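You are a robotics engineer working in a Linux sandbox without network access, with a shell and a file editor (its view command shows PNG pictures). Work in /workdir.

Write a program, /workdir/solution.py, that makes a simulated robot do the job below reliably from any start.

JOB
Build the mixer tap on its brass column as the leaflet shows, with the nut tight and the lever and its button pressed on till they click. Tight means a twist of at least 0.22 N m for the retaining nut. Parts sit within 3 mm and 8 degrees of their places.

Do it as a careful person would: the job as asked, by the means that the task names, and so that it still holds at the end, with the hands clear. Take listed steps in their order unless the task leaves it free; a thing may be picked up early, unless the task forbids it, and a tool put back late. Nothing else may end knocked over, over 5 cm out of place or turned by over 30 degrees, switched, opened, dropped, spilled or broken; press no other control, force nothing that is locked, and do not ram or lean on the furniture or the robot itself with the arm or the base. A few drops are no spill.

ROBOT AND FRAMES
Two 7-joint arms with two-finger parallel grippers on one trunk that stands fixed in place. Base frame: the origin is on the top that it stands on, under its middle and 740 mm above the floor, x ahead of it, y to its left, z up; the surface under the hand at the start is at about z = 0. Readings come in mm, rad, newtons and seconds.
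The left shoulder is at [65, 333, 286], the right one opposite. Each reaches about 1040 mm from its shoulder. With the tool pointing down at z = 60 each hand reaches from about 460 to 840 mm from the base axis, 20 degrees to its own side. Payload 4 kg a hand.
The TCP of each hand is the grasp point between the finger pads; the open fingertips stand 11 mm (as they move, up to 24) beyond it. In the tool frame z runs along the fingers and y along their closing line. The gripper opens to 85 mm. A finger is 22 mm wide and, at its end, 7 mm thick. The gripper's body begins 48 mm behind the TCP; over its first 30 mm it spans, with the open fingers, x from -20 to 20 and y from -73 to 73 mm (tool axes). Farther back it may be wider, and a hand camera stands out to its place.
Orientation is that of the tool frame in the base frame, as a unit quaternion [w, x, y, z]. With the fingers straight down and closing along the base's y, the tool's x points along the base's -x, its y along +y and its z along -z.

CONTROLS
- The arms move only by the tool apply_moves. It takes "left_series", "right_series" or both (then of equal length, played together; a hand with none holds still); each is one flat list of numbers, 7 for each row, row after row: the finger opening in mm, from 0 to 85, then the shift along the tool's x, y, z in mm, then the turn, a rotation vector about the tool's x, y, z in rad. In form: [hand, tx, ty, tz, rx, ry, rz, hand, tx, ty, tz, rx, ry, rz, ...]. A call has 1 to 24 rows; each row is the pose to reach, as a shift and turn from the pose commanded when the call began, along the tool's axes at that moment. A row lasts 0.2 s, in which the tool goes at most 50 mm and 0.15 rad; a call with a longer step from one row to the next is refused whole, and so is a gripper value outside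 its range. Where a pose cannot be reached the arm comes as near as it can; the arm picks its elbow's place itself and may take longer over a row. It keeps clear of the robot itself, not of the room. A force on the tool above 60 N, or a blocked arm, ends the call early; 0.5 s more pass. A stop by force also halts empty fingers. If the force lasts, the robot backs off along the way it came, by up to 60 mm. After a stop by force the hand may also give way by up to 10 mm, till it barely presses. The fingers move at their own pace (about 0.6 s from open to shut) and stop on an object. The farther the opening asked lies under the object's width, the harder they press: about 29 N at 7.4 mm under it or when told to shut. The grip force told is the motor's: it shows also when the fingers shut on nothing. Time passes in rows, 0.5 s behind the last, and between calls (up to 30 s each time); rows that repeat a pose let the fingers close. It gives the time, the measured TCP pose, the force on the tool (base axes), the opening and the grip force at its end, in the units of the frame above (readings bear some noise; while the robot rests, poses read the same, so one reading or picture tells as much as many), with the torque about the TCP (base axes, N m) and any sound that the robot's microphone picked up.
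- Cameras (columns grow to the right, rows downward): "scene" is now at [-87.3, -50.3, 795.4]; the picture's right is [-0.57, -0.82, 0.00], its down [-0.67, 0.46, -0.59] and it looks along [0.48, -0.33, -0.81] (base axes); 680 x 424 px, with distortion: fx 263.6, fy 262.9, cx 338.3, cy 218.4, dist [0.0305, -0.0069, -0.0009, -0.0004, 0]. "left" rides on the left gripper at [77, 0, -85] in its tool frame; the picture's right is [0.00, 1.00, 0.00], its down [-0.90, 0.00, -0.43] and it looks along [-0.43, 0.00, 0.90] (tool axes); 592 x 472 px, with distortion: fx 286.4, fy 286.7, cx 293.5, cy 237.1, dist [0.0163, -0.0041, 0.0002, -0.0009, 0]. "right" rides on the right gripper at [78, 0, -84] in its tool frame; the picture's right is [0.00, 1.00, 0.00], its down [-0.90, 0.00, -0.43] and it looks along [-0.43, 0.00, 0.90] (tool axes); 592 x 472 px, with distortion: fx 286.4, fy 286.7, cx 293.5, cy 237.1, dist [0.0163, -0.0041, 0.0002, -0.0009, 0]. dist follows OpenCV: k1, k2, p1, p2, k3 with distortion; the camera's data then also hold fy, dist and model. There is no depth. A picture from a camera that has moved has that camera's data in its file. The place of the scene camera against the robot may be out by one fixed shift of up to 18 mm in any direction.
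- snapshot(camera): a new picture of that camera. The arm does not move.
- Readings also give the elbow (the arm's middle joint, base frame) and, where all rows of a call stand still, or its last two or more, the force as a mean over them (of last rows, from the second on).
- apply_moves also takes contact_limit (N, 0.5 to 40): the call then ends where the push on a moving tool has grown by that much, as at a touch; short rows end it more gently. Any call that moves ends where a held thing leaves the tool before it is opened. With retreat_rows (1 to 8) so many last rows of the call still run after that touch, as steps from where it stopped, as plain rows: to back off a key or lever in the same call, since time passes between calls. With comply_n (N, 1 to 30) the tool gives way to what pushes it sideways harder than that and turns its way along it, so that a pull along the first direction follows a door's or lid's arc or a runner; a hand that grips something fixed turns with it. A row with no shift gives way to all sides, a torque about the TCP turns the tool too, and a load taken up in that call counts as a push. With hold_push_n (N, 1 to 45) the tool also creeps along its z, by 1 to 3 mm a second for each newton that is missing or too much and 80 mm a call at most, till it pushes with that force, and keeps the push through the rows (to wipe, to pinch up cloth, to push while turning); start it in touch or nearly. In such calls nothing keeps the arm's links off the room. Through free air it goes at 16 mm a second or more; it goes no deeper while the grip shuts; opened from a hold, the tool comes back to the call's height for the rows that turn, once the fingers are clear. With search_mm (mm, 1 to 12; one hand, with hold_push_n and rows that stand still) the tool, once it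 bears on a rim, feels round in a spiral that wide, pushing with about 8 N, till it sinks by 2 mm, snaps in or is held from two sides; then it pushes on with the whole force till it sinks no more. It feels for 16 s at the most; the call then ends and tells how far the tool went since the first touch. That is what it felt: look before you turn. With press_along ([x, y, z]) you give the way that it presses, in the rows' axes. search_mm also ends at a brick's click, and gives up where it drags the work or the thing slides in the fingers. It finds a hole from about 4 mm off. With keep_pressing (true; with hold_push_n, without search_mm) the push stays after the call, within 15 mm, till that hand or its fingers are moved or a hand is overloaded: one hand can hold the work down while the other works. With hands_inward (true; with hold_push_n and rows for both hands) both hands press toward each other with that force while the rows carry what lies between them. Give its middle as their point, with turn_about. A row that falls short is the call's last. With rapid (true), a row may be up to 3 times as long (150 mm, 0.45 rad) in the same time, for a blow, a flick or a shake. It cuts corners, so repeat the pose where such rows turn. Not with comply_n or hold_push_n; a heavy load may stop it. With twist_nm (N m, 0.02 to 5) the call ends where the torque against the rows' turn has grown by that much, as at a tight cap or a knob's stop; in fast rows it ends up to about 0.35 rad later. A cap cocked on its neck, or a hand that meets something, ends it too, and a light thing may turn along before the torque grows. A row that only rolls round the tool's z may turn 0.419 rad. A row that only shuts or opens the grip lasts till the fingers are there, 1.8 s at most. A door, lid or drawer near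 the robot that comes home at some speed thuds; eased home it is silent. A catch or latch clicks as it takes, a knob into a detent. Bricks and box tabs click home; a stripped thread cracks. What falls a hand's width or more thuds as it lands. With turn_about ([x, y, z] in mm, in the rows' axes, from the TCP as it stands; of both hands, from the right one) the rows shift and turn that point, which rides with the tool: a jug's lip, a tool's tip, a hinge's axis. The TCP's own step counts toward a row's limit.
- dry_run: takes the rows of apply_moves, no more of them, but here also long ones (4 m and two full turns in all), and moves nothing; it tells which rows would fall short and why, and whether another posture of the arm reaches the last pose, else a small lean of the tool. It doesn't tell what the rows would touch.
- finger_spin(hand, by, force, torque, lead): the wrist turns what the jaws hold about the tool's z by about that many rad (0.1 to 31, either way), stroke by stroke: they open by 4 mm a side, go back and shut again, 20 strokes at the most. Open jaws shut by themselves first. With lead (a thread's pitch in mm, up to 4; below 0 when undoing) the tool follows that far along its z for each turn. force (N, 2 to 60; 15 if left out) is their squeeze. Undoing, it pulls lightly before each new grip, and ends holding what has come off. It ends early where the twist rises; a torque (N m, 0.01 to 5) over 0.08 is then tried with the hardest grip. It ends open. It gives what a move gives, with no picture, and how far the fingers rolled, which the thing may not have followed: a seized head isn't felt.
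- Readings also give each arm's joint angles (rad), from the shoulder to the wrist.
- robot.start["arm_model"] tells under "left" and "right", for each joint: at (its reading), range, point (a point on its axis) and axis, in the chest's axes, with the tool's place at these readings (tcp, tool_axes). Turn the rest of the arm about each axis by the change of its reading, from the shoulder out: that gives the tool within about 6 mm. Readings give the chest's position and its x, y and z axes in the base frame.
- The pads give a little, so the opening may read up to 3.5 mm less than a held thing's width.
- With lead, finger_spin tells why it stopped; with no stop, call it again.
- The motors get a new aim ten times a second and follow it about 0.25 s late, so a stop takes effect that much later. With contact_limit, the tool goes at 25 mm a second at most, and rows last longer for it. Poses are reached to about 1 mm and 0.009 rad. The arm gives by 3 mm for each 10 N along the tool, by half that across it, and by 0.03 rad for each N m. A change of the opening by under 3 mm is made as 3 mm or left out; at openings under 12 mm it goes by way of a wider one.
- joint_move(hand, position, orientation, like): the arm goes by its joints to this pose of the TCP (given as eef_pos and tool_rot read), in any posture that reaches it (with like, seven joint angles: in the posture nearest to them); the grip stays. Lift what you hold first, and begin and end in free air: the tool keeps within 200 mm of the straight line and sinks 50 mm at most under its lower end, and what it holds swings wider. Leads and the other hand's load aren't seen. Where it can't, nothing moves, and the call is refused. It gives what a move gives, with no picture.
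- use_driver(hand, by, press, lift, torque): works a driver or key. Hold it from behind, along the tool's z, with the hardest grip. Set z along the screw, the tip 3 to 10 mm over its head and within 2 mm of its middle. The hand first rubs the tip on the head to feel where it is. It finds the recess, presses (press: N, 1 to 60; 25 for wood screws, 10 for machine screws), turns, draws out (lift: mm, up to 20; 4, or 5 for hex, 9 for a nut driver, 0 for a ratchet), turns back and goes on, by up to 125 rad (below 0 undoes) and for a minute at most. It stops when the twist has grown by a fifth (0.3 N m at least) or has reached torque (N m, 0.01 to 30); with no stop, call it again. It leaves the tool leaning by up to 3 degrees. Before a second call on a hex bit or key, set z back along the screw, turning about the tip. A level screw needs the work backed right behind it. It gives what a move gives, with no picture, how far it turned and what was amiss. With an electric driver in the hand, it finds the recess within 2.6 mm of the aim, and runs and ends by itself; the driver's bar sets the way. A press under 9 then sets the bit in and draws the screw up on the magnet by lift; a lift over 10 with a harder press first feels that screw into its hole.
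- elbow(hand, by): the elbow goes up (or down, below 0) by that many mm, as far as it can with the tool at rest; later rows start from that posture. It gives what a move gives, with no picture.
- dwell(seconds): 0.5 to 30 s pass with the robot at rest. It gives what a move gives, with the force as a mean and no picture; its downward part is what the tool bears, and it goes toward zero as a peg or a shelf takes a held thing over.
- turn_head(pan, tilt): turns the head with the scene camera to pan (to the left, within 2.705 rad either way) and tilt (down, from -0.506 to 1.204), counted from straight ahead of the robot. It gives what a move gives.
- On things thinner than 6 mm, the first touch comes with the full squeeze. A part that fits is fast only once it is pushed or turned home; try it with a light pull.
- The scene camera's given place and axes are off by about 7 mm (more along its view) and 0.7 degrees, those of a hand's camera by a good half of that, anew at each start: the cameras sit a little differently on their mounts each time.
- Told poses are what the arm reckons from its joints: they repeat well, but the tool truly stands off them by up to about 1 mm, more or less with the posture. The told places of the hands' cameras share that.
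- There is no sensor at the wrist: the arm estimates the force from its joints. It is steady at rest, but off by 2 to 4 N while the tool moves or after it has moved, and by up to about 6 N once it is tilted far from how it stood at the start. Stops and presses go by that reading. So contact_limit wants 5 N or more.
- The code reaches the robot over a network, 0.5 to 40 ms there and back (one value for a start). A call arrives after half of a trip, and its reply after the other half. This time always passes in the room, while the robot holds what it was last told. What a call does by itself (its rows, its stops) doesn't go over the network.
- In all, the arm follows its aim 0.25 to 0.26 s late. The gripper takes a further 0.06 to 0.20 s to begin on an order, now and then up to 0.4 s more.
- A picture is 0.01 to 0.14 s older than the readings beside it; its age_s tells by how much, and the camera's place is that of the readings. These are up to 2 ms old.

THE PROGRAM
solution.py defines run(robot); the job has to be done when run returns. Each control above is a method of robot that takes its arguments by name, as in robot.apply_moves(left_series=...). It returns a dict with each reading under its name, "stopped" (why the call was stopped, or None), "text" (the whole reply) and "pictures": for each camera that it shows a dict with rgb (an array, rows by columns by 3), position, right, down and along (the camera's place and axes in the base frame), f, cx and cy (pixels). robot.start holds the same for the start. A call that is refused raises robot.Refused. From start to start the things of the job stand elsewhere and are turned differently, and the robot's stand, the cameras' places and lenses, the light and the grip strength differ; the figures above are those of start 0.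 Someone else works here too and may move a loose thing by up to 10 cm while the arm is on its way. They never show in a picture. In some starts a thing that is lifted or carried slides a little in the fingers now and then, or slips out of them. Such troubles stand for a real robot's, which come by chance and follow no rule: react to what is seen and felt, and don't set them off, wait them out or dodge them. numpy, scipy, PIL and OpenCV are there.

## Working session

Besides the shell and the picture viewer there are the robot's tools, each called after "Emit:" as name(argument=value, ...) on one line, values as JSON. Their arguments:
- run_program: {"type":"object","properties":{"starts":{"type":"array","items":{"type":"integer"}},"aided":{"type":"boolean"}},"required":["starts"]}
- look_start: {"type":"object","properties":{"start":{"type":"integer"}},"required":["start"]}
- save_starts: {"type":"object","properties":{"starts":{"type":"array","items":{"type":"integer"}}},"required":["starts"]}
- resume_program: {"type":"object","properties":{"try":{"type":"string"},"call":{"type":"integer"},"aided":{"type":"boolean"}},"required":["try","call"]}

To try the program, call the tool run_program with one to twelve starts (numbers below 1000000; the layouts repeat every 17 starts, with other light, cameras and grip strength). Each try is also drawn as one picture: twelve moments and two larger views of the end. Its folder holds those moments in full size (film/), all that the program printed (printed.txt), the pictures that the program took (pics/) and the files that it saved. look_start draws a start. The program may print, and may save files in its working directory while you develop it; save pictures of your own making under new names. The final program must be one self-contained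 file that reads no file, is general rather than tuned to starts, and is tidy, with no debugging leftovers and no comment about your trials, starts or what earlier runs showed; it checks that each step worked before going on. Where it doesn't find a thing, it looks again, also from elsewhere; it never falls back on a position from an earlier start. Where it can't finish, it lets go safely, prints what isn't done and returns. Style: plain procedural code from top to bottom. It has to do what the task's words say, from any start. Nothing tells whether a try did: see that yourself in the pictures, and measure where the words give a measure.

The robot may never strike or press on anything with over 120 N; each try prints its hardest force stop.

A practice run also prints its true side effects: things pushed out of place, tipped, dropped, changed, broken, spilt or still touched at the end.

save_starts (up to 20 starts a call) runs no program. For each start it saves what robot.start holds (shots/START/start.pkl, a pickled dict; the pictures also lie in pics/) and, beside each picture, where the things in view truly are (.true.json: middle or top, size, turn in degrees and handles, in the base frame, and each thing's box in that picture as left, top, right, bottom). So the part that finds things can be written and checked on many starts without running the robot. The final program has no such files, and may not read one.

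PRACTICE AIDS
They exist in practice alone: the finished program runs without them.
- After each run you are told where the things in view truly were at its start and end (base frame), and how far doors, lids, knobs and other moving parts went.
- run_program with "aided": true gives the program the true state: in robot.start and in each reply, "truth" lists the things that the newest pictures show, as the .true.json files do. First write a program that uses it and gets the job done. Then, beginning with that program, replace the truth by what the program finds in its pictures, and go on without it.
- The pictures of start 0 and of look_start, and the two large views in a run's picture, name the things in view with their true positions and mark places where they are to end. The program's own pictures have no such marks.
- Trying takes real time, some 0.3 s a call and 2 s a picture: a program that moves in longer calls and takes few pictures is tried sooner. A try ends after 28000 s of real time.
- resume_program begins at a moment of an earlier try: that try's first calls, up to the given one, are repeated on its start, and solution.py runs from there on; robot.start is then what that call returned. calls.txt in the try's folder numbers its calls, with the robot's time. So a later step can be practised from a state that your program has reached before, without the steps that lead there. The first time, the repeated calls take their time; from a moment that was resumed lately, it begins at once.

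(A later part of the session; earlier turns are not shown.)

Emit:
run_program(starts=[3010,3015,3016,3020,3013,3014,3017,3018], aided=true)

```text
start 3010: the program ran to its end; ended at 1589 s after 846 calls; force stops 0; side effects: none; picture: runs/043_start3010/film.png
truly, at the start (base frame, mm): foot ring middle [173.0, 206.0, 6.0], turned -77.0 degrees; glide ring middle [183.0, 355.0, 4.0], turned 84.0 degrees; swivel spout middle [163.0, 144.0, 28.0], turned 63.0 degrees; glide ring middle [373.0, -121.0, 4.0], turned -27.0 degrees; mixer cartridge middle [255.0, -192.0, 35.0], turned 142.0 degrees; limiter ring middle [-25.0, 363.0, 5.0], turned -24.0 degrees; cover dome middle [137.0, 20.0, 22.0], turned -13.0 degrees; retaining nut middle [258.0, 2.0, 15.0], turned 153.0 degrees; tap lever middle [215.0, -97.0, 17.0], turned -110.0 degrees; cover button middle [393.0, 4.0, 8.0], turned 38.0 degrees; leaflet middle [562.0, 103.0, 133.0], turned -92.0 degrees; spout rest middle [345.0, 387.0, 23.0], turned 0.0 degrees
truly, at the end (base frame, mm): foot ring middle [335.0, 115.0, 26.0], turned -30.0 degrees; swivel spout middle [261.0, 114.0, 78.0], turned -89.0 degrees; glide ring middle [335.0, 115.0, 36.0], turned -24.0 degrees; cover dome middle [335.0, 115.0, 112.0], turned -12.0 degrees; tap lever middle [298.0, 115.0, 153.0], turned -90.0 degrees; cover button middle [335.0, 115.0, 166.0], turned -121.0 degrees; spout rest middle [345.0, 387.0, 23.0], turned 0.0 degrees; leaflet middle [562.0, 103.0, 133.0], turned -92.0 degrees
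Looking from elsewhere, since joint_move was refused: it found no way  | Trying again, since it was dropped on purpose. | Trying again, since it was dropped on purpose. | The tap is built.

start 3015: the program ran to its end; ended at 2150 s after 1119 calls; force stops 0; side effects: none; picture: runs/043_start3015/film.png
truly, at the start (base frame, mm): foot ring middle [298.0, 232.0, 6.0], turned -6.0 degrees; glide ring middle [23.0, 167.0, 4.0], turned 68.0 degrees; swivel spout middle [218.0, 446.0, 29.0], turned 125.0 degrees; glide ring middle [439.0, -122.0, 4.0], turned 8.0 degrees; mixer cartridge middle [261.0, 150.0, 35.0], turned 81.0 degrees; cover dome middle [108.0, -34.0, 22.0], turned -107.0 degrees; retaining nut middle [341.0, -205.0, 15.0], turned 106.0 degrees; tap lever middle [168.0, -236.0, 17.0], turned -100.0 degrees; cover button middle [313.0, -60.0, 8.0], turned -159.0 degrees; spout rest middle [395.0, 338.0, 23.0], turned 0.0 degrees; filter cartridge middle [285.0, 635.0, 48.0], turned 25.0 degrees; leaflet middle [578.0, 173.0, 133.0], turned -87.0 degrees; filter cartridge middle [355.0, 705.0, 48.0], turned 50.0 degrees; filter cartridge middle [255.0, 725.0, 48.0], turned 0.0 degrees
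truly, at the end (base frame, mm): foot ring middle [385.0, 65.0, 26.0], turned -31.0 degrees; glide ring middle [386.0, 66.0, 36.0], turned 115.0 degrees; swivel spout middle [311.0, 66.0, 78.0], turned -90.0 degrees; glide ring middle [384.0, 65.0, 87.0], turned 95.0 degrees; cover dome middle [384.0, 65.0, 112.0], turned -81.0 degrees; tap lever middle [348.0, 65.0, 153.0], turned -89.0 degrees; cover button middle [385.0, 66.0, 166.0], turned 135.0 degrees; spout rest middle [395.0, 338.0, 23.0], turned 0.0 degrees; leaflet middle [578.0, 173.0, 133.0], turned -87.0 degrees; filter cartridge middle [285.0, 635.0, 48.0], turned 25.0 degrees
Trying again, since it was dropped on purpose. | Trying again, since it was dropped on purpose. | Trying again, since the right arm was stopped on its way: stopped in r | The tap is built.

start 3016: the program ran to its end; ended at 1688 s after 914 calls; force stops 0; side effects: none; picture: runs/043_start3016/film.png
truly, at the start (base frame, mm): foot ring middle [228.0, 183.0, 6.0], turned -109.0 degrees; glide ring middle [206.0, 65.0, 4.0], turned 84.0 degrees; swivel spout middle [240.0, 280.0, 28.0], turned 86.0 degrees; glide ring middle [229.0, -123.0, 4.0], turned -126.0 degrees; mixer cartridge middle [129.0, 56.0, 35.0], turned -99.0 degrees; limiter ring middle [237.0, 404.0, 5.0], turned -110.0 degrees; cover dome middle [355.0, -82.0, 22.0], turned -103.0 degrees; retaining nut middle [301.0, -366.0, 15.0], turned 119.0 degrees; tap lever middle [437.0, -124.0, 17.0], turned -171.0 degrees; cover button middle [60.0, -176.0, 8.0], turned -67.0 degrees; leaflet middle [559.0, 177.0, 133.0], turned -86.0 degrees; spout rest middle [395.0, 337.0, 23.0], turned 0.0 degrees
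truly, at the end (base frame, mm): foot ring middle [385.0, 65.0, 26.0], turned -109.0 degrees; glide ring middle [385.0, 65.0, 87.0], turned 128.0 degrees; swivel spout middle [311.0, 65.0, 78.0], turned -90.0 degrees; glide ring middle [385.0, 65.0, 36.0], turned 158.0 degrees; cover dome middle [385.0, 65.0, 112.0], turned -103.0 degrees; tap lever middle [348.0, 65.0, 153.0], turned -90.0 degrees; cover button middle [385.0, 65.0, 166.0], turned -85.0 degrees; spout rest middle [395.0, 337.0, 23.0], turned 0.0 degrees; leaflet middle [559.0, 177.0, 133.0], turned -86.0 degrees; filter cartridge middle [285.0, 635.0, 48.0], turned 25.0 degrees
Trying again, since it was dropped on purpose. | Trying again, since it was dropped on purpose. | Trying again, since the right arm was stopped on its way: stopped in r | The tap is built.

start 3020: the program ran to its end; ended at 927 s after 481 calls; force stops 0; side effects: none; picture: runs/043_start3020/film.png
truly, at the start (base frame, mm): foot ring middle [40.0, 201.0, 6.0], turned 50.0 degrees; glide ring middle [223.0, 342.0, 4.0], turned -113.0 degrees; swivel spout middle [256.0, 472.0, 28.0], turned 119.0 degrees; glide ring middle [106.0, 5.0, 4.0], turned 67.0 degrees; mixer cartridge middle [283.0, 222.0, 35.0], turned 72.0 degrees; cover dome middle [298.0, -397.0, 22.0], turned -87.0 degrees; retaining nut middle [275.0, 13.0, 15.0], turned 58.0 degrees; tap lever middle [401.0, -131.0, 17.0], turned 151.0 degrees; cover button middle [309.0, -195.0, 8.0], turned 25.0 degrees; spout rest middle [395.0, 338.0, 23.0], turned 0.0 degrees; leaflet middle [599.0, 145.0, 133.0], turned -86.0 degrees; filter cartridge middle [285.0, 635.0, 48.0], turned 25.0 degrees; filter cartridge middle [355.0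, 705.0, 48.0], turned 50.0 degrees
truly, at the end (base frame, mm): foot ring middle [385.0, 65.0, 26.0], turned 31.0 degrees; glide ring middle [385.0, 65.0, 87.0], turned 158.0 degrees; swivel spout middle [311.0, 64.0, 78.0], turned -89.0 degrees; glide ring middle [385.0, 66.0, 36.0], turned 22.0 degrees; mixer cartridge middle [383.0, 66.0, 117.0], turned -90.0 degrees; limiter ring middle [384.0, 66.0, 126.0], turned 13.0 degrees; cover dome middle [386.0, 66.0, 112.0], turned -112.0 degrees; retaining nut middle [385.0, 65.0, 106.0], turned -4.0 degrees; tap lever middle [348.0, 65.0, 153.0], turned -89.0 degrees; cover button middle [385.0, 66.0, 166.0], turned 45.0 degrees; spout rest middle [395.0, 338.0, 23.0], turned 0.0 degrees; leaflet middle [599.0, 145.0, 133.0], turned -86.0 degrees; filter cartridge middle [285.0, 635.0, 48.0], turned 25.0 degrees
Trying again, since that ring is not the foot ring. | Trying again, since that ring is not the foot ring. | Trying again, since the dome is no longer where it was. | The tap is built.

start 3013: the program ran to its end; ended at 3542 s after 1754 calls; force stops 0; side effects: none; picture: runs/043_start3013/film.png
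truly, at the start (base frame, mm): foot ring middle [224.0, -218.0, 6.0], turned 0.0 degrees; glide ring middle [203.0, 57.0, 4.0], turned 95.0 degrees; swivel spout middle [331.0, 266.0, 36.0], turned -109.0 degrees; glide ring middle [506.0, -309.0, 4.0], turned -163.0 degrees; mixer cartridge middle [205.0, -80.0, 35.0], turned 62.0 degrees; limiter ring middle [163.0, 129.0, 5.0], turned -20.0 degrees; cover dome middle [311.0, -169.0, 22.0], turned 91.0 degrees; retaining nut middle [269.0, -332.0, 15.0], turned 142.0 degrees; tap lever middle [447.0, -195.0, 17.0], turned 2.0 degrees; cover button middle [373.0, -264.0, 8.0], turned -27.0 degrees; leaflet middle [611.0, -11.0, 133.0], turned -87.0 degrees; spout rest middle [400.0, 224.0, 23.0], turned -4.0 degrees
truly, at the end (base frame, mm): foot ring middle [385.0, -35.0, 26.0], turned -44.0 degrees; glide ring middle [385.0, -35.0, 36.0], turned 140.0 degrees; swivel spout middle [311.0, -36.0, 78.0], turned -89.0 degrees; glide ring middle [385.0, -35.0, 87.0], turned 8.0 degrees; cover dome middle [385.0, -35.0, 112.0], turned 65.0 degrees; tap lever middle [348.0, -36.0, 153.0], turned -89.0 degrees; cover button middle [385.0, -35.0, 166.0], turned -14.0 degrees; spout rest middle [400.0, 224.0, 23.0], turned -4.0 degrees; filter cartridge middle [285.0, 535.0, 48.0], turned 25.0 degrees; filter cartridge middle [355.0, 605.0, 48.0], turned 50.0 degrees; filter cartridge middle [255.0, 625.0, 48.0], turned 0.0 degrees
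Trying again, since no hand can take the lever where it has fallen. | Trying again, since it was dropped on purpose. | Trying again, since the right arm was stopped on its way: stopped in r | The tap is built.

start 3014: the program ran to its end; ended at 1581 s after 877 calls; force stops 0; side effects: none; picture: runs/043_start3014/film.png
truly, at the start (base frame, mm): foot ring middle [218.0, -336.0, 6.0], turned 83.0 degrees; glide ring middle [371.0, -286.0, 4.0], turned -101.0 degrees; swivel spout middle [410.0, 0.0, 28.0], turned 65.0 degrees; glide ring middle [278.0, -631.0, 4.0], turned -133.0 degrees; mixer cartridge middle [371.0, -653.0, 35.0], turned 37.0 degrees; limiter ring middle [142.0, -203.0, 5.0], turned -24.0 degrees; cover dome middle [268.0, -444.0, 22.0], turned -18.0 degrees; retaining nut middle [327.0, -795.0, 15.0], turned -130.0 degrees; tap lever middle [262.0, -543.0, 17.0], turned -100.0 degrees; cover button middle [421.0, -548.0, 8.0], turned -85.0 degrees; leaflet middle [604.0, -389.0, 133.0], turned -92.0 degrees; spout rest middle [425.0, -119.0, 23.0], turned -6.0 degrees; filter cartridge middle [285.0, 135.0, 48.0], turned 25.0 degrees; filter cartridge middle [355.0, 205.0, 48.0], turned 50.0 degrees
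truly, at the end (base frame, mm): foot ring middle [385.0, -434.0, 26.0], turned 64.0 degrees; glide ring middle [385.0, -435.0, 36.0], turned -168.0 degrees; swivel spout middle [311.0, -436.0, 78.0], turned -89.0 degrees; glide ring middle [385.0, -435.0, 87.0], turned -111.0 degrees; cover dome middle [385.0, -435.0, 112.0], turned 53.0 degrees; tap lever middle [348.0, -436.0, 153.0], turned -89.0 degrees; cover button middle [385.0, -435.0, 166.0], turned -41.0 degrees; filter housing middle [395.0, 397.0, 93.0], turned -90.0 degrees; stained cartridge middle [395.0, 397.0, 82.0], turned -10.0 degrees; filter housing middle [395.0, 492.0, 93.0], turned -90.0 degrees; stained cartridge middle [395.0, 492.0, 82.0], turned -10.0 degrees; filter cartridge middle [355.0, 205.0, 48.0], turned 50.0 degrees; leaflet middle [604.0, -389.0, 133.0], turned -92.0 degrees; filter cartridge middle [255.0, 225.0, 48.0], turned 0.0 degrees; filter housing middle [395.0, 587.0, 93.0], turned -90.0 degrees; filter base middle [395.0, 465.0, 85.0], turned -90.0 degrees
Trying again, since it was dropped on purpose. | Trying again, since the fingers did not close on the limiter ring as t | Trying again, since it was dropped on purpose. | The tap is built.

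start 3017: the program ran to its end; ended at 1793 s after 972 calls; force stops 0; side effects: none; picture: runs/043_start3017/film.png
truly, at the start (base frame, mm): foot ring middle [233.0, -24.0, 6.0], turned 83.0 degrees; glide ring middle [222.0, -267.0, 4.0], turned 75.0 degrees; swivel spout middle [471.0, -146.0, 36.0], turned 104.0 degrees; glide ring middle [278.0, -747.0, 4.0], turned -131.0 degrees; mixer cartridge middle [406.0, -698.0, 35.0], turned 65.0 degrees; limiter ring middle [226.0, -105.0, 5.0], turned 65.0 degrees; cover dome middle [379.0, -618.0, 22.0], turned -73.0 degrees; retaining nut middle [262.0, -591.0, 15.0], turned -61.0 degrees; tap lever middle [223.0, -428.0, 17.0], turned -2.0 degrees; cover button middle [162.0, -711.0, 8.0], turned 74.0 degrees; spout rest middle [421.0, -138.0, 23.0], turned 14.0 degrees; filter cartridge middle [355.0, 205.0, 48.0], turned 50.0 degrees; filter cartridge middle [285.0, 135.0, 48.0], turned 25.0 degrees; leaflet middle [627.0, -433.0, 133.0], turned -92.0 degrees
truly, at the end (base frame, mm): foot ring middle [386.0, -435.0, 26.0], turned 33.0 degrees; swivel spout middle [311.0, -434.0, 78.0], turned -91.0 degrees; glide ring middle [385.0, -435.0, 36.0], turned -16.0 degrees; cover dome middle [385.0, -434.0, 112.0], turned -51.0 degrees; tap lever middle [348.0, -434.0, 153.0], turned -91.0 degrees; cover button middle [385.0, -434.0, 166.0], turned -136.0 degrees; filter housing middle [395.0, 397.0, 93.0], turned -90.0 degrees; stained cartridge middle [395.0, 397.0, 82.0], turned -10.0 degrees; filter housing middle [395.0, 492.0, 93.0], turned -90.0 degrees; stained cartridge middle [395.0, 492.0, 82.0], turned -10.0 degrees; filter cartridge middle [355.0, 205.0, 48.0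], turned 50.0 degrees; filter cartridge middle [255.0, 225.0, 48.0], turned 0.0 degrees; filter housing middle [395.0, 587.0, 93.0], turned -90.0 degrees; filter base middle [395.0, 465.0, 85.0], turned -90.0 degrees; leaflet middle [627.0, -433.0, 133.0], turned -92.0 degrees; stained cartridge middle [395.0, 587.0, 82.0], turned -10.0 degrees
Trying again, since the right arm was stopped on its way: stopped in r | Trying again, since the right arm was stopped on its way: stopped in r | Trying again, since the right arm was stopped on its way: stopped in r | The tap is built.

start 3018: the program ran to its end; ended at 1372 s after 745 calls; force stops 0; side effects: none; picture: runs/043_start3018/film.png
truly, at the start (base frame, mm): foot ring middle [211.0, -261.0, 6.0], turned -144.0 degrees; glide ring middle [222.0, -537.0, 4.0], turned 21.0 degrees; swivel spout middle [447.0, -168.0, 28.0], turned -149.0 degrees; glide ring middle [375.0, -824.0, 4.0], turned -58.0 degrees; mixer cartridge middle [134.0, -834.0, 35.0], turned -145.0 degrees; limiter ring middle [466.0, -405.0, 5.0], turned 113.0 degrees; cover dome middle [378.0, -938.0, 22.0], turned 25.0 degrees; retaining nut middle [180.0, -740.0, 15.0], turned -9.0 degrees; tap lever middle [426.0, -744.0, 17.0], turned -94.0 degrees; cover button middle [479.0, -636.0, 8.0], turned -105.0 degrees; filter cartridge middle [355.0, 105.0, 48.0], turned 50.0 degrees; filter cartridge middle [285.0, 35.0, 48.0], turned 25.0 degrees; filter cartridge middle [255.0, 125.0, 48.0], turned 0.0 degrees; spout rest middle [385.0, -239.0, 23.0], turned 4.0 degrees; filter housing middle [395.0, 297.0, 93.0], turned -90.0 degrees; stained cartridge middle [395.0, 297.0, 82.0], turned -10.0 degrees
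truly, at the end (base frame, mm): foot ring middle [385.0, -535.0, 26.0], turned 149.0 degrees; glide ring middle [386.0, -535.0, 36.0], turned 142.0 degrees; swivel spout middle [311.0, -535.0, 78.0], turned -90.0 degrees; glide ring middle [385.0, -535.0, 87.0], turned -35.0 degrees; limiter ring middle [385.0, -535.0, 126.0], turned 91.0 degrees; cover dome middle [384.0, -535.0, 112.0], turned 49.0 degrees; tap lever middle [348.0, -535.0, 153.0], turned -90.0 degrees; cover button middle [385.0, -535.0, 166.0], turned -173.0 degrees; filter housing middle [395.0, 297.0, 93.0], turned -90.0 degrees; filter housing middle [395.0, 392.0, 93.0], turned -90.0 degrees; stained cartridge middle [395.0, 297.0, 82.0], turned -10.0 degrees; stained cartridge middle [395.0, 392.0, 82.0], turned -10.0 degrees; filter housing middle [395.0, 487.0, 93.0], turned -90.0 degrees; stained cartridge middle [395.0, 487.0, 82.0], turned -10.0 degrees; filter base middle [395.0, 365.0, 85.0], turned -90.0 degrees; spout rest middle [385.0, -239.0, 23.0], turned 4.0 degrees
Trying again, since it was dropped on purpose. | Trying again, since it was dropped on purpose. | Trying again, since it was dropped on purpose. | The tap is built.
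```

```bash
cd /workdir; for s in 3010 3015 3016 3020 3013 3014 3017 3018; do echo "#### $s"; grep -E "STOP|Trying again|Looking|DROP|elbow|joint move|^ turn (left|right)|calls|fall short" runs/043_start$s/log.txt | grep -vE "it sank|on purpose|not the foot|stopped on its way" | cut -c1-170 ; done
```

```text
#### 3010
DROP foot ring tilt 0.42 [217. 192.  92.] call 138
  elbow right [ 0.6  0.9 -1.6  1.3  0.6  1.7  1.5] [  84. -432.  559.]
joint move right [ 390. -330.  330.]
joint move right [-14. 144. 234.]
Looking from elsewhere, since joint_move was refused: it found no way there; nothing moved.
DROP spout tilt 0.17 [135. 173. 101.] call 311
joint move left [131. -84. 320.]
joint move right [ 95. 123. 212.]
joint move left [-57. 286. 139.]
joint move left [  4. 433. 139.]
DROP button tilt 0.62 [375. -13.  98.] call 697
 turn left from 1.57 to 1.57 leans 0.0 0.0 [204. -22.   9.]
 turn right from 1.57 to 0.0 leans 0.59 0.98 [200. -15.   4.]
calls 845 pics 156 q3 1.408 t 1589.0 real 2237 cpu 200 MB 444
#### 3015
DROP foot ring tilt 0.57 [306. 259.  89.] call 145
joint move right [ 14. 167. 137.]
joint move right [ 390. -330.  330.]
joint move right [ 12. 169. 136.]
joint move right [ 390. -330.  330.]
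DROP spout tilt 0.39 [177. 417.  65.] call 335
Trying again, since the fingers did not close on the glide ring as they should.
DROP glide ring tilt 0.33 [ 439. -219.   91.] call 556
DROP cartridge tilt 0.46 [255. 139. 108.] call 658
 turn left from 1.57 to 0.0 leans 0.98 0.59 [ 250. -115.    0.]
DROP button tilt 0.25 [338. -79.  88.] call 953
 turn right from 1.57 to 0.0 leans 0.39 1.18 [250. -65.   2.]
  elbow right [ 0.6  0.7 -0.6  1.9  0.8  1.1  0.4] [ 227. -622.  327.]
joint move right [259. -81.  88.]
  STOP 1026 apply_moves stopped in row 12 (right hand): the arm was blocked (upper arm on something outside); the commanded pose is now the meas
  STOP 1028 apply_moves stopped in row 4 (right hand): the arm was blocked (upper arm on something outside); the commanded pose is now the measu
  STOP 1029 apply_moves stopped in row 3 (right hand): the arm was blocked (upper arm on something outside); the commanded pose is now the measu
  elbow right [-0.5  0.8 -0.7  2.1 -0.6  1.1  2.5] [ 105. -467.  596.]
joint move right [ 249. -128.  155.]
 turn left from 1.57 to 0.0 leans 0.59 0.98 [200. -65.   1.]
calls 1119 pics 207 q3 1.487 t 2149.9 real 3151 cpu 260 MB 536
#### 3016
DROP foot ring tilt 0.33 [229. 172.  94.] call 139
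DROP glide ring tilt 0.84 [ 211. -108.  102.] call 274
joint move right [  -6. -148.  131.]
joint move right [ 131. -175.  131.]
DROP button tilt 0.45 [  97. -155.  111.] call 748
joint move left [  16. -136.  131.]
joint move left [390. 330. 330.]
 turn right from 3.14 to 1.57 leans 0.59 0.98 [254. -71.   9.]
  elbow right [ 1.1  0.7 -0.1  1.9 -0.2  1.1 -0.2] [ 142. -480.  524.]
joint move right [259. -81.  92.]
  STOP 830 apply_moves stopped in row 5 (right hand): the arm was blocked (upper arm on something outside); the commanded pose is now the measu
  STOP 831 apply_moves stopped in row 3 (right hand): the arm was blocked (upper arm on something outside); the commanded pose is now the measu
  elbow right [-0.5  0.6 -0.8  2.2 -0.6  1.   2.4] [ 110. -457.  629.]
joint move right [ 249. -129.  155.]
 turn right from 1.57 to 0.0 leans 0.59 0.98 [250. -65.   4.]
calls 914 pics 172 q3 1.005 t 1687.8 real 2486 cpu 182 MB 473
#### 3020
Trying again, since the dome is no longer where it was.
calls 481 pics 82 q3 0.888 t 927.3 real 1497 cpu 75 MB 289
#### 3013
DROP spout tilt 0.38 [422. 246. 130.] call 175
DROP glide ring tilt 0.89 [ 532. -342.  120.] call 319
joint move right [ 228. -472.  320.]
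DROP cartridge tilt 0.46 [172. -63. 107.] call 605
joint move right [ 228. -472.  320.]
 turn right from 1.57 to 0.0 leans 0.49 1.08 [ 400. -367.    0.]
joint move right [ 84. 127. 139.]
joint move right [164. 128. 100.]
DROP limiter ring tilt 0.16 [162. 123. 112.] call 796
joint move right [ 228. -472.  320.]
  STOP 874 apply_moves stopped in row 9 (right hand): the held thing left the tool; the commanded pose is now the measured one
joint move right [ 228. -472.  320.]
Trying again, since the fingers did not close on the lever as they should.
DROP lever tilt 0.77 [ 391. -154.  119.] call 1036
joint move right [ 228. -472.  320.]
 turn right from 2.88 to 0.48 leans 1.28 1.18 [ 361. -375.   30.]
  elbow right [-0.2  0.1 -0.2  1.7  0.   1.4  0. ] [  84. -676.  399.]
joint move right [ 341. -179.   73.]
  STOP 1126 apply_moves stopped in row 7 (right hand): the arm was blocked (upper arm on something outside); the commanded pose is now the measu
right hand would fall short: row 18, 19, 20, 21, 22, 23, 24 (row 18: joint 6, 7 at its end (1 is at the shoulder); short by 9.0 mm and 0.087 rad; another posture of the a
joint move right [ 328. -101.  169.]
Trying again, since no hand can take the lever where it has fallen.
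Trying again, since no hand can take the lever where it has fallen.
Trying again, since no hand can take the lever where it has fallen.
 turn right from 1.63 to 1.57 leans 0.12 0.1 [ 372. -451.   41.]
  STOP 1223 apply_moves stopped in row 5 (right hand): the held thing left the tool; the commanded pose is now the measured one
joint move right [ 228. -472.  320.]
Trying again, since no hand can take the lever where it has fallen.
Trying again, since no hand can take the lever where it has fallen.
 turn right from 2.93 to 0.48 leans 1.08 1.37 [ 339. -375.   17.]
Trying again, since the lever is no longer where it was.
Trying again, since no hand can take the lever where it has fallen.
 turn right from 1.5 to 1.57 leans 0.4 0.39 [ 331. -381.   43.]
joint move right [ 469. -466.  187.]
 turn right from 1.61 to 0.67 leans 0.04 0.9 [ 388. -402.   14.]
joint move right [ 469. -466.  187.]
DROP button tilt 0.53 [ 370. -242.  101.] call 1561
joint move right [ 228. -472.  320.]
 turn right from 3.14 to 1.57 leans 0.59 0.98 [ 300. -459.    9.]
 turn right from 1.57 to 1.57 leans 0.0 0.0 [ 294. -463.    9.]
 turn right from 1.57 to 0.0 leans 0.39 1.18 [ 250. -167.    2.]
  elbow right [-0.4  0.6  0.2  1.9 -0.1  1.1  0.1] [ 212. -635.  429.]
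joint move right [ 259. -183.   88.]
  STOP 1708 apply_moves stopped in row 5 (right hand): the arm was blocked (upper arm on something outside); the commanded pose is now the measu
  STOP 1709 apply_moves stopped in row 3 (right hand): the arm was blocked (upper arm on something outside); the commanded pose is now the measu
calls 1754 pics 368 q3 1.672 t 3542.3 real 4853 cpu 722 MB 859
#### 3014
DROP foot ring tilt 0.26 [ 261. -294.   88.] call 95
DROP cartridge tilt 0.58 [ 397. -641.  104.] call 390
DROP limiter ring tilt 0.58 [ 174. -168.   92.] call 519
Trying again, since the fingers did not close on the limiter ring as they should.
DROP dome tilt 0.96 [236. -87. 110.] call 655
 turn right from 2.13 to 0.46 leans 0.39 1.28 [ 392. -670.   13.]
 turn right from 1.57 to 0.49 leans 0.29 0.79 [ 259. -660.   14.]
calls 877 pics 188 q3 0.456 t 1580.6 real 2424 cpu 175 MB 548
#### 3017
Trying again, since the fingers did not close on the foot ring as they should.
DROP glide ring tilt 0.39 [ 268. -744.  110.] call 119
DROP spout tilt 0.64 [ 396. -142.  160.] call 279
right hand would fall short: row 22 (row 22: joint 6 at its end (1 is at the shoulder); short by 31.0 mm and 4.887 rad; another posture of the arm reaches the last pose)
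joint move right [ 131. -744.  320.]
right hand would fall short: row 5, 6 (row 5: joint 6 at its end (1 is at the shoulder); short by 28.0 mm and 0.0 rad; no clear posture reaches the last pose from here; i
  STOP 654 apply_moves stopped in row 9 (right hand): the held thing left the tool; the commanded pose is now the measured one
 turn right from 1.57 to 1.57 leans 0.29 0.29 [ 254. -671.    9.]
 turn right from 1.57 to 1.57 leans 0.0 0.0 [ 254. -671.    9.]
 turn right from 1.57 to 0.0 leans 0.39 1.18 [ 200. -714.   32.]
 turn right from 3.14 to 1.57 leans 0.59 0.98 [254. -21.   9.]
  STOP 825 apply_moves stopped in row 4 (right hand): the held thing left the tool; the commanded pose is now the measured one
 turn right from 3.14 to 1.57 leans 0.59 0.98 [254. -21.   9.]
  STOP 885 apply_moves stopped in row 3 (right hand): the held thing left the tool; the commanded pose is now the measured one
calls 972 pics 201 q3 1.817 t 1792.7 real 2722 cpu 246 MB 550
#### 3018
Trying again, since the fingers did not close on the glide ring as they should.
DROP glide ring tilt 0.18 [ 304. -600.   86.] call 137
DROP nut tilt 0.28 [ 176. -752.   89.] call 350
 turn right from 3.14 to 1.57 leans 0.69 0.88 [ 242. -678.   26.]
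 turn right from 1.57 to 0.49 leans 0.29 0.79 [ 246. -671.   12.]
DROP lever tilt 0.55 [ 489. -781.  120.] call 588
 turn right from 3.07 to 0.91 leans 0.98 1.18 [ 306. -878.   17.]
calls 745 pics 148 q3 0.651 t 1372.0 real 2076 cpu 134 MB 455
```

```bash
cd /workdir && ls && wc -l src/* && cat src/z_dev.py && cat src/h_room.py
```

```text
cal.pkl
dev.py
e1.py
e2.py
e3.py
e4.py
e5.py
ed.py
final.py
lg.sh
lib0.py
main0.py
mk.sh
mkfinal.py
mont.py
pics
runs
shots
show.py
solution.py
src
src_bak_0945
src_bak_1100
src_bak_1230
src_bak_1340
start0
t_cal.py
t_cal2.py
t_cart.sh
t_close.py
t_col.py
t_colr.py
t_det.py
t_detr.py
t_e.py
t_el.py
t_el2.py
t_fall.py
t_fit2.py
t_foot.py
t_foot2.py
t_geo.py
t_geo2.py
t_geo3.py
t_geo4.py
t_hold.py
t_hub.py
t_kin.py
t_leads.py
t_lk.py
t_map.py
t_over.py
t_pix.py
t_pl.py
t_pl2.py
t_pl3.py
t_plan.py
t_reg.py
t_ring.py
t_shadow.py
t_side.py
t_side2.py
t_sight.py
t_slip.py
t_slips.py
t_sp.py
t_sp2.py
t_spot.py
t_survey.py
t_top.py
t_tr.py
t_turn.py
t_up.py
t_up2.py
t_up3.py
t_up4.py
t_up5.py
t_up6.py
t_up7.py
t_v.py
t_x.py
t_yaw.py
t_yw.py
t_z.py
v
    82 src/a_head.py
    73 src/b_arm.py
   121 src/c_move.py
   116 src/d_cam.py
   133 src/e_fit.py
    52 src/f_plate.py
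    97 src/g_parts.py
   148 src/h_room.py
   288 src/i_find.py
   194 src/j_fallen.py
   139 src/j_grasp.py
   148 src/k_handle.py
   195 src/k_turn.py
   250 src/l_build.py
    74 src/m_start.py
    23 src/n_main.py
    25 src/t1.py
    88 src/t2.py
    98 src/t3.py
    96 src/t3lib.py
   111 src/t4.py
    77 src/y1.py
    77 src/y2.py
    99 src/y3.py
    36 src/y4.py
   103 src/y5.py
    80 src/z_dev.py
    70 src/z_lib.py
  3093 total


import pickle,time,resource
LOG=[]; CALLS=[0]; TRACE=[]; OUT=open('log.txt','w'); SUM=[]
RENAME={'spout':'swivel spout','cartridge':'mixer cartridge','nut':'retaining nut','dome':'cover dome','lever':'tap lever','button':'cover button'}
def dbg(*a): OUT.write(' '.join(map(str,a))+'\n'); OUT.flush()
_print=print
def print(*a): dbg(*a); SUM.append(' '.join(map(str,a))[:70])
def note(v): v['tag']=''; v['truth']=state.get('snap truth') or state['reply'].get('truth'); v['call']=CALLS[0]; LOG.append(v)
def tag(*a):
    LOG[-1]['tag']=' '.join(a[::-1])
    if state['held']: LOG[-1]['held']=dict(state['held'])
def true_held():
    h=state['held']; ts=[t for t in state['reply'].get('truth') or [] if t['name']==RENAME.get(h['name'],h['name'])]
    if not ts: return None
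    tool=pose(h['hand']); t=min(ts,key=lambda t:np.linalg.norm(t['centre']-tool[0]))
    return tool[1].T@(t['centre']-tool[0]),t
def trace(name,r):
    CALLS[0]+=1
    if r.get('stopped') and name!='finger_spin' and 'changed by as much' not in r['stopped']: dbg('  STOP',CALLS[0],name,r['stopped'][:120])
    if r.get('heard'): dbg('  HEARD',CALLS[0],r['heard'])
    if name=='snapshot': state['snap truth']=r.get('truth')
    if 't' not in r: return
    h=state.get('held')
    TRACE.append(dict(call=CALLS[0],name=name,t=r['t'],stopped=r.get('stopped'),heard=r.get('heard'),held=h and (h['hand'],h['name']),truth=h and r.get('truth'),
        **{k:(pose(k),r[k+'_width'],r[k+'_contact_force'],r[k+'_torque'],r[k+'_grip_force']) for k in HANDS},q={k:(r[k+'_joint angles'],r[k+'_elbow']) for k in HANDS}))
    for k in HANDS: state['q3']=max(state.get('q3',0),abs(r[k+'_joint angles'][2]))
    x=h and true_held()
    if x and state['opening'][h['hand']]==0:
        if 'c0' not in h: h['c0']=h['c1']=x[0]
        if np.linalg.norm(x[0]-h['c1'])>1.8:
            dbg('  SLID',CALLS[0],name,np.round(x[0]-h['c0'],1),'tilt',x[1]['tilt'],'z',x[1]['foot_top_z'],'w',r[h['hand']+'_width']); h['c1']=x[0]
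def true_pose(t):
    n=t['name']; c=np.array(t['centre'],float); A=turn(np.radians(t['yaw']-90)*UP)
    if n=='swivel spout': A=A@turn([0,np.radians(t['tilt']),0]); return c-A@[73,0,39.5],A
    c[2]=t['foot_top_z'][0]
    if n=='tap lever': c=c-37*A[:,0]
    if n=='mixer cartridge': c=c-2*A[:,0]
    return c,A
def truth_lying(name,ly,label='lying'):
    ts=[t for t in state['reply'].get('truth') or [] if t['name']==RENAME.get(name,name)]
    if not ts: return
    t=min(ts,key=lambda t:np.linalg.norm(true_pose(t)[0]-ly[0])); p,A=true_pose(t)
    dbg('  T',label,np.round(ly[0]-p,1),'tilt',round(float(np.degrees(np.arccos(min(1,ly[1][2,2]))))),t['tilt'],('yaw %.0f'%np.degrees(wrap(bearing(ly[1][:,0])-bearing(A[:,0]))) if name in KEYED else ''))
def truth_near(name,place):
    ts=[t for v in LOG[-4:] for t in v['truth'] or [] if t['name']==RENAME.get(name,name)]
    if ts: t=min(ts,key=lambda t:np.linalg.norm((t['centre']-place)[:2])); dbg('  T near',t['centre'],t['tilt'],t['yaw'])
def truth_hold(): h=state['held']; truth_lying(h['name'],compose(pose(h['hand']),h['pose']),'hold')
STRESS=0; YAWS=[]; RNG=np.random.default_rng(int(time.time()*1000)%100000)
def stress(name,aim):
    if name=='cartridge' and YAWS: a=YAWS.pop(0); dbg(' stress yaw',a); return aim[0],turn(np.radians(a)*UP)@aim[1]
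    if not STRESS: return aim
    d=heading(RNG.uniform(0,6.28))*STRESS*(0.5 if name=='spout' else 1); dbg(' stress',np.round(d@aim[1],1))
    return aim[0]+d,aim[1]
DROP=0.35; DROPPED=set()
def maybe_drop(name):
    key=(name,state['done'])
    if key in DROPPED or RNG.random()>=DROP: DROPPED.add(key); return
    DROPPED.add(key); h=state['held']['hand']; p,A=pose(h)
    for _ in range(30):
        to=(p+[RNG.uniform(-25,25),RNG.uniform(-25,25),RNG.uniform(10,40)],A@turn([RNG.uniform(-0.6,0.6),RNG.uniform(-1,1),0]))
        b=np.vstack([hand_balls(85),part_balls(name,state['held']['pose'])])
        if tilt_of(-to[1])<1 and can_follow(h,[to]) and clearance(b,line((p,A),to))>15 and (balls_at(b,[to])[0,:,2]-b[:,3]).min()>60: break
    else: return
    go(h,line((p,A),raised((p,A),20))+line(raised((p,A),20),to)); dbg('DROP',name,'tilt',round(tilt_of(carried()[1]),2),np.round(carried()[0]),'call',CALLS[0])
    set_opening(h,85); state['held']['width']=-50
    raise Trouble('it was dropped on purpose')
def save():
    log=[{k:(cv2.imencode('.png',x)[1] if k=='rgb' else x) for k,x in v.items() if k in('camera','rgb','told','lens','dist','tool','width','tag','truth','call','held','bench')} for v in LOG]
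    pickle.dump(dict(log=log,trace=TRACE,**{k:state.get(k) for k in('mount','offset','column','front','model','chest','plate','leaflet')}),open('data.pkl','wb'))
_run=run
def run(robot):
    np.set_printoptions(precision=2,suppress=True); t0=time.time()
    try: _run(robot)
    except Exception:
        import traceback; dbg('CRASH',traceback.format_exc()[-900:]); _print('CRASH')
    finally:
        save()
    dbg('calls',CALLS[0],'pics',len(LOG),'q3',state['q3'],'t',state['reply']['t'],'real',round(time.time()-t0),'cpu',round(time.process_time()),'MB',resource.getrusage(0).ru_maxrss//1024)
    _print(' | '.join(SUM[-4:]))


# ---------------------------------------------------------------- keeping clear of things
# A block is a rounded box: middle, axes, half sizes and radius. The hand and what it holds are a set of balls.

LOOSE_TOP = 100.0               # nothing that lies about on the bench is taller
LEAFLET_LEAN = 0.49
WALL = 580.0                    # how far to the right of the column the arms may go


def bar(start, end, radius):
    """The block of a round bar."""
    along = np.subtract(end, start)
    axes = turn(bearing(along) * UP) @ turn([0, -np.arctan2(along[2], np.hypot(*along[:2])), 0])
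    return np.add(start, end) / 2, axes, np.array([np.linalg.norm(along) / 2, 0, 0]), radius


def leaflet_block(foot, yaw, half_width):
    axes = turn(yaw * UP) @ turn([0, LEAFLET_LEAN, 0])
    return foot + axes @ [40, 0, 150], axes, np.array([40, half_width, 150]), 0.0


def blocks(with_tap=True):
    """The robot's own posts, the walls, the plate and the leaflet, and the tap as far as it is built."""
    found = [bar(shoulder(hand) * [1, 1, 0], shoulder(hand), 52) for hand in HANDS] + [bar([0, 0, 0], [0, 0, 750], 48)]
    if "plate" in state:
        middle, front = state["plate"], state["front"]
        found += [(middle, front, np.array([59, 78, PLATE_TOP]), 0.0), state["leaflet"],
                  (middle + front @ [-850, 0, 0], front, np.array([500, 2000, 2000]), 0.0),
                  (middle + front @ [0, WALL + 500, 0], front, np.array([2000, 500, 2000]), 0.0)]
        if "spout" in state["built"]:
            found += [bar(middle + front @ [40, 0, 65], middle + front @ [156, 0, 108], 11),
                      bar(middle + front @ [160, 0, 80], middle + front @ [160.1, 0, 104], 12)]
        if with_tap:
            found.append((middle, front, np.array([12, 12, state["top"] - 10]), 16.0))
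            if "lever" in state["built"]:
                found.append(bar(middle + front @ [20, 0, 160], middle + front @ [90, 0, 168], 10))
    return found


def gaps(points, with_tap=True):
    """How far each point is from the nearest block."""
    least = np.full(points.shape[:-1], 999.0)
    for middle, axes, half, radius in blocks(with_tap):
        beyond = np.abs((points - middle) @ axes) - half
        gap = np.linalg.norm(np.maximum(beyond, 0), axis=-1) + np.minimum(beyond.max(axis=-1), 0)
        least = np.minimum(least, gap - radius)
    return least


def hand_balls(opening):
    """Middles (tool frame) and radii."""
    gap, tip = opening / 2, fingertip(opening)
    finger = [(x, gap + y, tip - z, radius) for x in (-7, 7) for y, z, radius in ((3.5, 4, 4), (4, 16, 5), (6, 30, 6))]
    finger += [(0, gap + 12, tip - 50, 14), (0, gap / 2 + 32, -55, 20), (72, 25, -105, 22)]
    body = [(0, 0, -110, 42), (0, 0, -170, 48), (0, 0, -240, 50), (0, 0, -310, 55)]
    return np.array([(x, side * y, z, radius) for x, y, z, radius in finger for side in (-1, 1)] + body)


def part_balls(name, frame):
    """Middles and radii for a part in this pose."""
    radius, height = PARTS[name]["radius"], PARTS[name]["height"]
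    small = min(radius, height / 2)
    balls = [(*((radius - small) * heading(angle)[:2]), z, small)
             for angle in np.arange(8) * np.pi / 4 for z in (small, height - small)]
    if name == "spout":
        balls += [(x, 0, 10 + 0.38 * x, 11) for x in range(40, 161, 12)] + [(160, 0, 42, 12)]
    if name == "lever":
        balls += [(x, 0, 16 + 0.15 * x, 8) for x in range(26, 91, 8)]
    balls = np.array(balls)
    return np.column_stack([balls_at(balls, [frame])[0], balls[:, 3]])


def balls_at(balls, poses):
    """Where the balls' middles are at each of these poses."""
    return np.array([position + balls[:, :3] @ axes.T for position, axes in poses])


def clearance(balls, poses, with_tap=True):
    """How near the balls come to a block at any of these poses."""
    return float((gaps(balls_at(balls, poses), with_tap) - balls[:, 3]).min())


def elbow_clear(hand, poses):
    """Whether the elbow keeps off the side wall while the tool follows these poses."""
    return "plate" not in state or ((elbow_way(hand, poses) - state["plate"]) @ state["front"][:, 1]).max() < WALL - 60


def travel(hand, position, axes, opening=None):
    """Goes to a pose over all that is in the way; by the joints where the tool's own way is not open."""
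    end = (np.asarray(position, float), axes)
    other = HANDS[hand == "left"]
    if not state["parked"][other]:
        park(other)
    state["parked"][hand] = False
    balls = hand_balls(max(state["opening"][hand], opening or 0))
    if state["held"] and state["held"]["hand"] == hand:
        balls = np.vstack([balls, part_balls(state["held"]["name"], state["held"]["pose"])])
    start, poses = pose(hand), None
    for height in range(110, 400, 15):
        over = [raised(tool, max(height - tool[0][2], 0)) for tool in (start, end)]
        across = over[:1] + swing(hand, *over)
        middles, steps = balls_at(balls, across), np.arange(len(across))
        room = (gaps(middles) - balls[:, 3]).min(axis=1)
        wanted = np.minimum(np.minimum(room[0] + 3 * steps, room[-1] + 3 * steps[::-1]) - 1, min(12, 400 - height))
        if (middles[..., 2] - balls[:, 3]).min() > LOOSE_TOP and (room > wanted).all():
            poses = line(start, over[0]) + across[1:] + line(over[1], end)
            break
    if poses and not elbow_clear(hand, poses): dbg('  elbow', hand, np.round(joints(hand), 1), np.round(elbow_way(hand, poses).min(axis=0))) #DBG
    if poses is None or not elbow_clear(hand, poses) or not in_reach(hand, poses):
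        over = [raised(tool, max(350 - tool[0][2], 0)) for tool in (start, end)]
        dbg('joint move', hand, np.round(end[0])) #DBG
        if not in_reach(hand, line(start, over[0])):
            over[0] = raised(start, max(230 - start[0][2], 0))
        go(hand, line(start, over[0]))
        if posture(hand, *over[1]) is None:
            over[1] = raised(end, max(250 - end[0][2], 0))
        reposture(hand, *over[1])
        poses = line(pose(hand), end)
        if not in_reach(hand, poses):
            raise Trouble("the %s arm cannot come down at %s" % (hand, np.round(end[0])))
    go(hand, poses, opening)


def park(hand):
    """Lifts the hand clear of everything, in front of its shoulder, with the elbow up."""
    state["parked"] = dict.fromkeys(HANDS, True)
    tool = (shoulder(hand) * [1, 1, 0] + [330, 0, 330], down(0))
    travel(hand, *tool, None if state["held"] else 85)
    if abs(joints(hand)[2]) > 0.8:
        dbg('untwist', hand, np.round(joints(hand), 1)) #DBG
        reposture(hand, *tool)
    state["parked"][hand] = True


def strain(hand, position, axes):
    """A cost for awkward poses: an arm that is long, folded or upright, a wrist rolled far, a reach across or back."""
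    reach = position - WRIST * axes[:, 2] - shoulder(hand)
    span, roll = np.linalg.norm(reach), abs(wrap(bearing(axes[:, 0]) - bearing(reach)))
    to_other_arm = np.hypot(*(reach + shoulder(hand) - shoulder(HANDS[hand == "left"]))[:2])
    if not 256 < span < 712 or to_other_arm < 140:
        return np.inf
    elbow = np.arccos((UPPER_ARM ** 2 + span ** 2 - FOREARM ** 2) / (2 * UPPER_ARM * span))
    pitch = np.arccos(reach[2] / span) - elbow
    across = position[1] * (1 if hand == "right" else -1)
    return (max(span - 560, 0) / 80 + max(285 - span, 0) / 30 + 15 * max(0.1 - pitch, 0) + 0.15 * roll
            + 4 * max(roll - 2.3, 0) + max(across, 0) / 150 + 5 * max(abs(bearing(reach)) - 1.45, 0)
            + max(220 - to_other_arm, 0) / 30)
```

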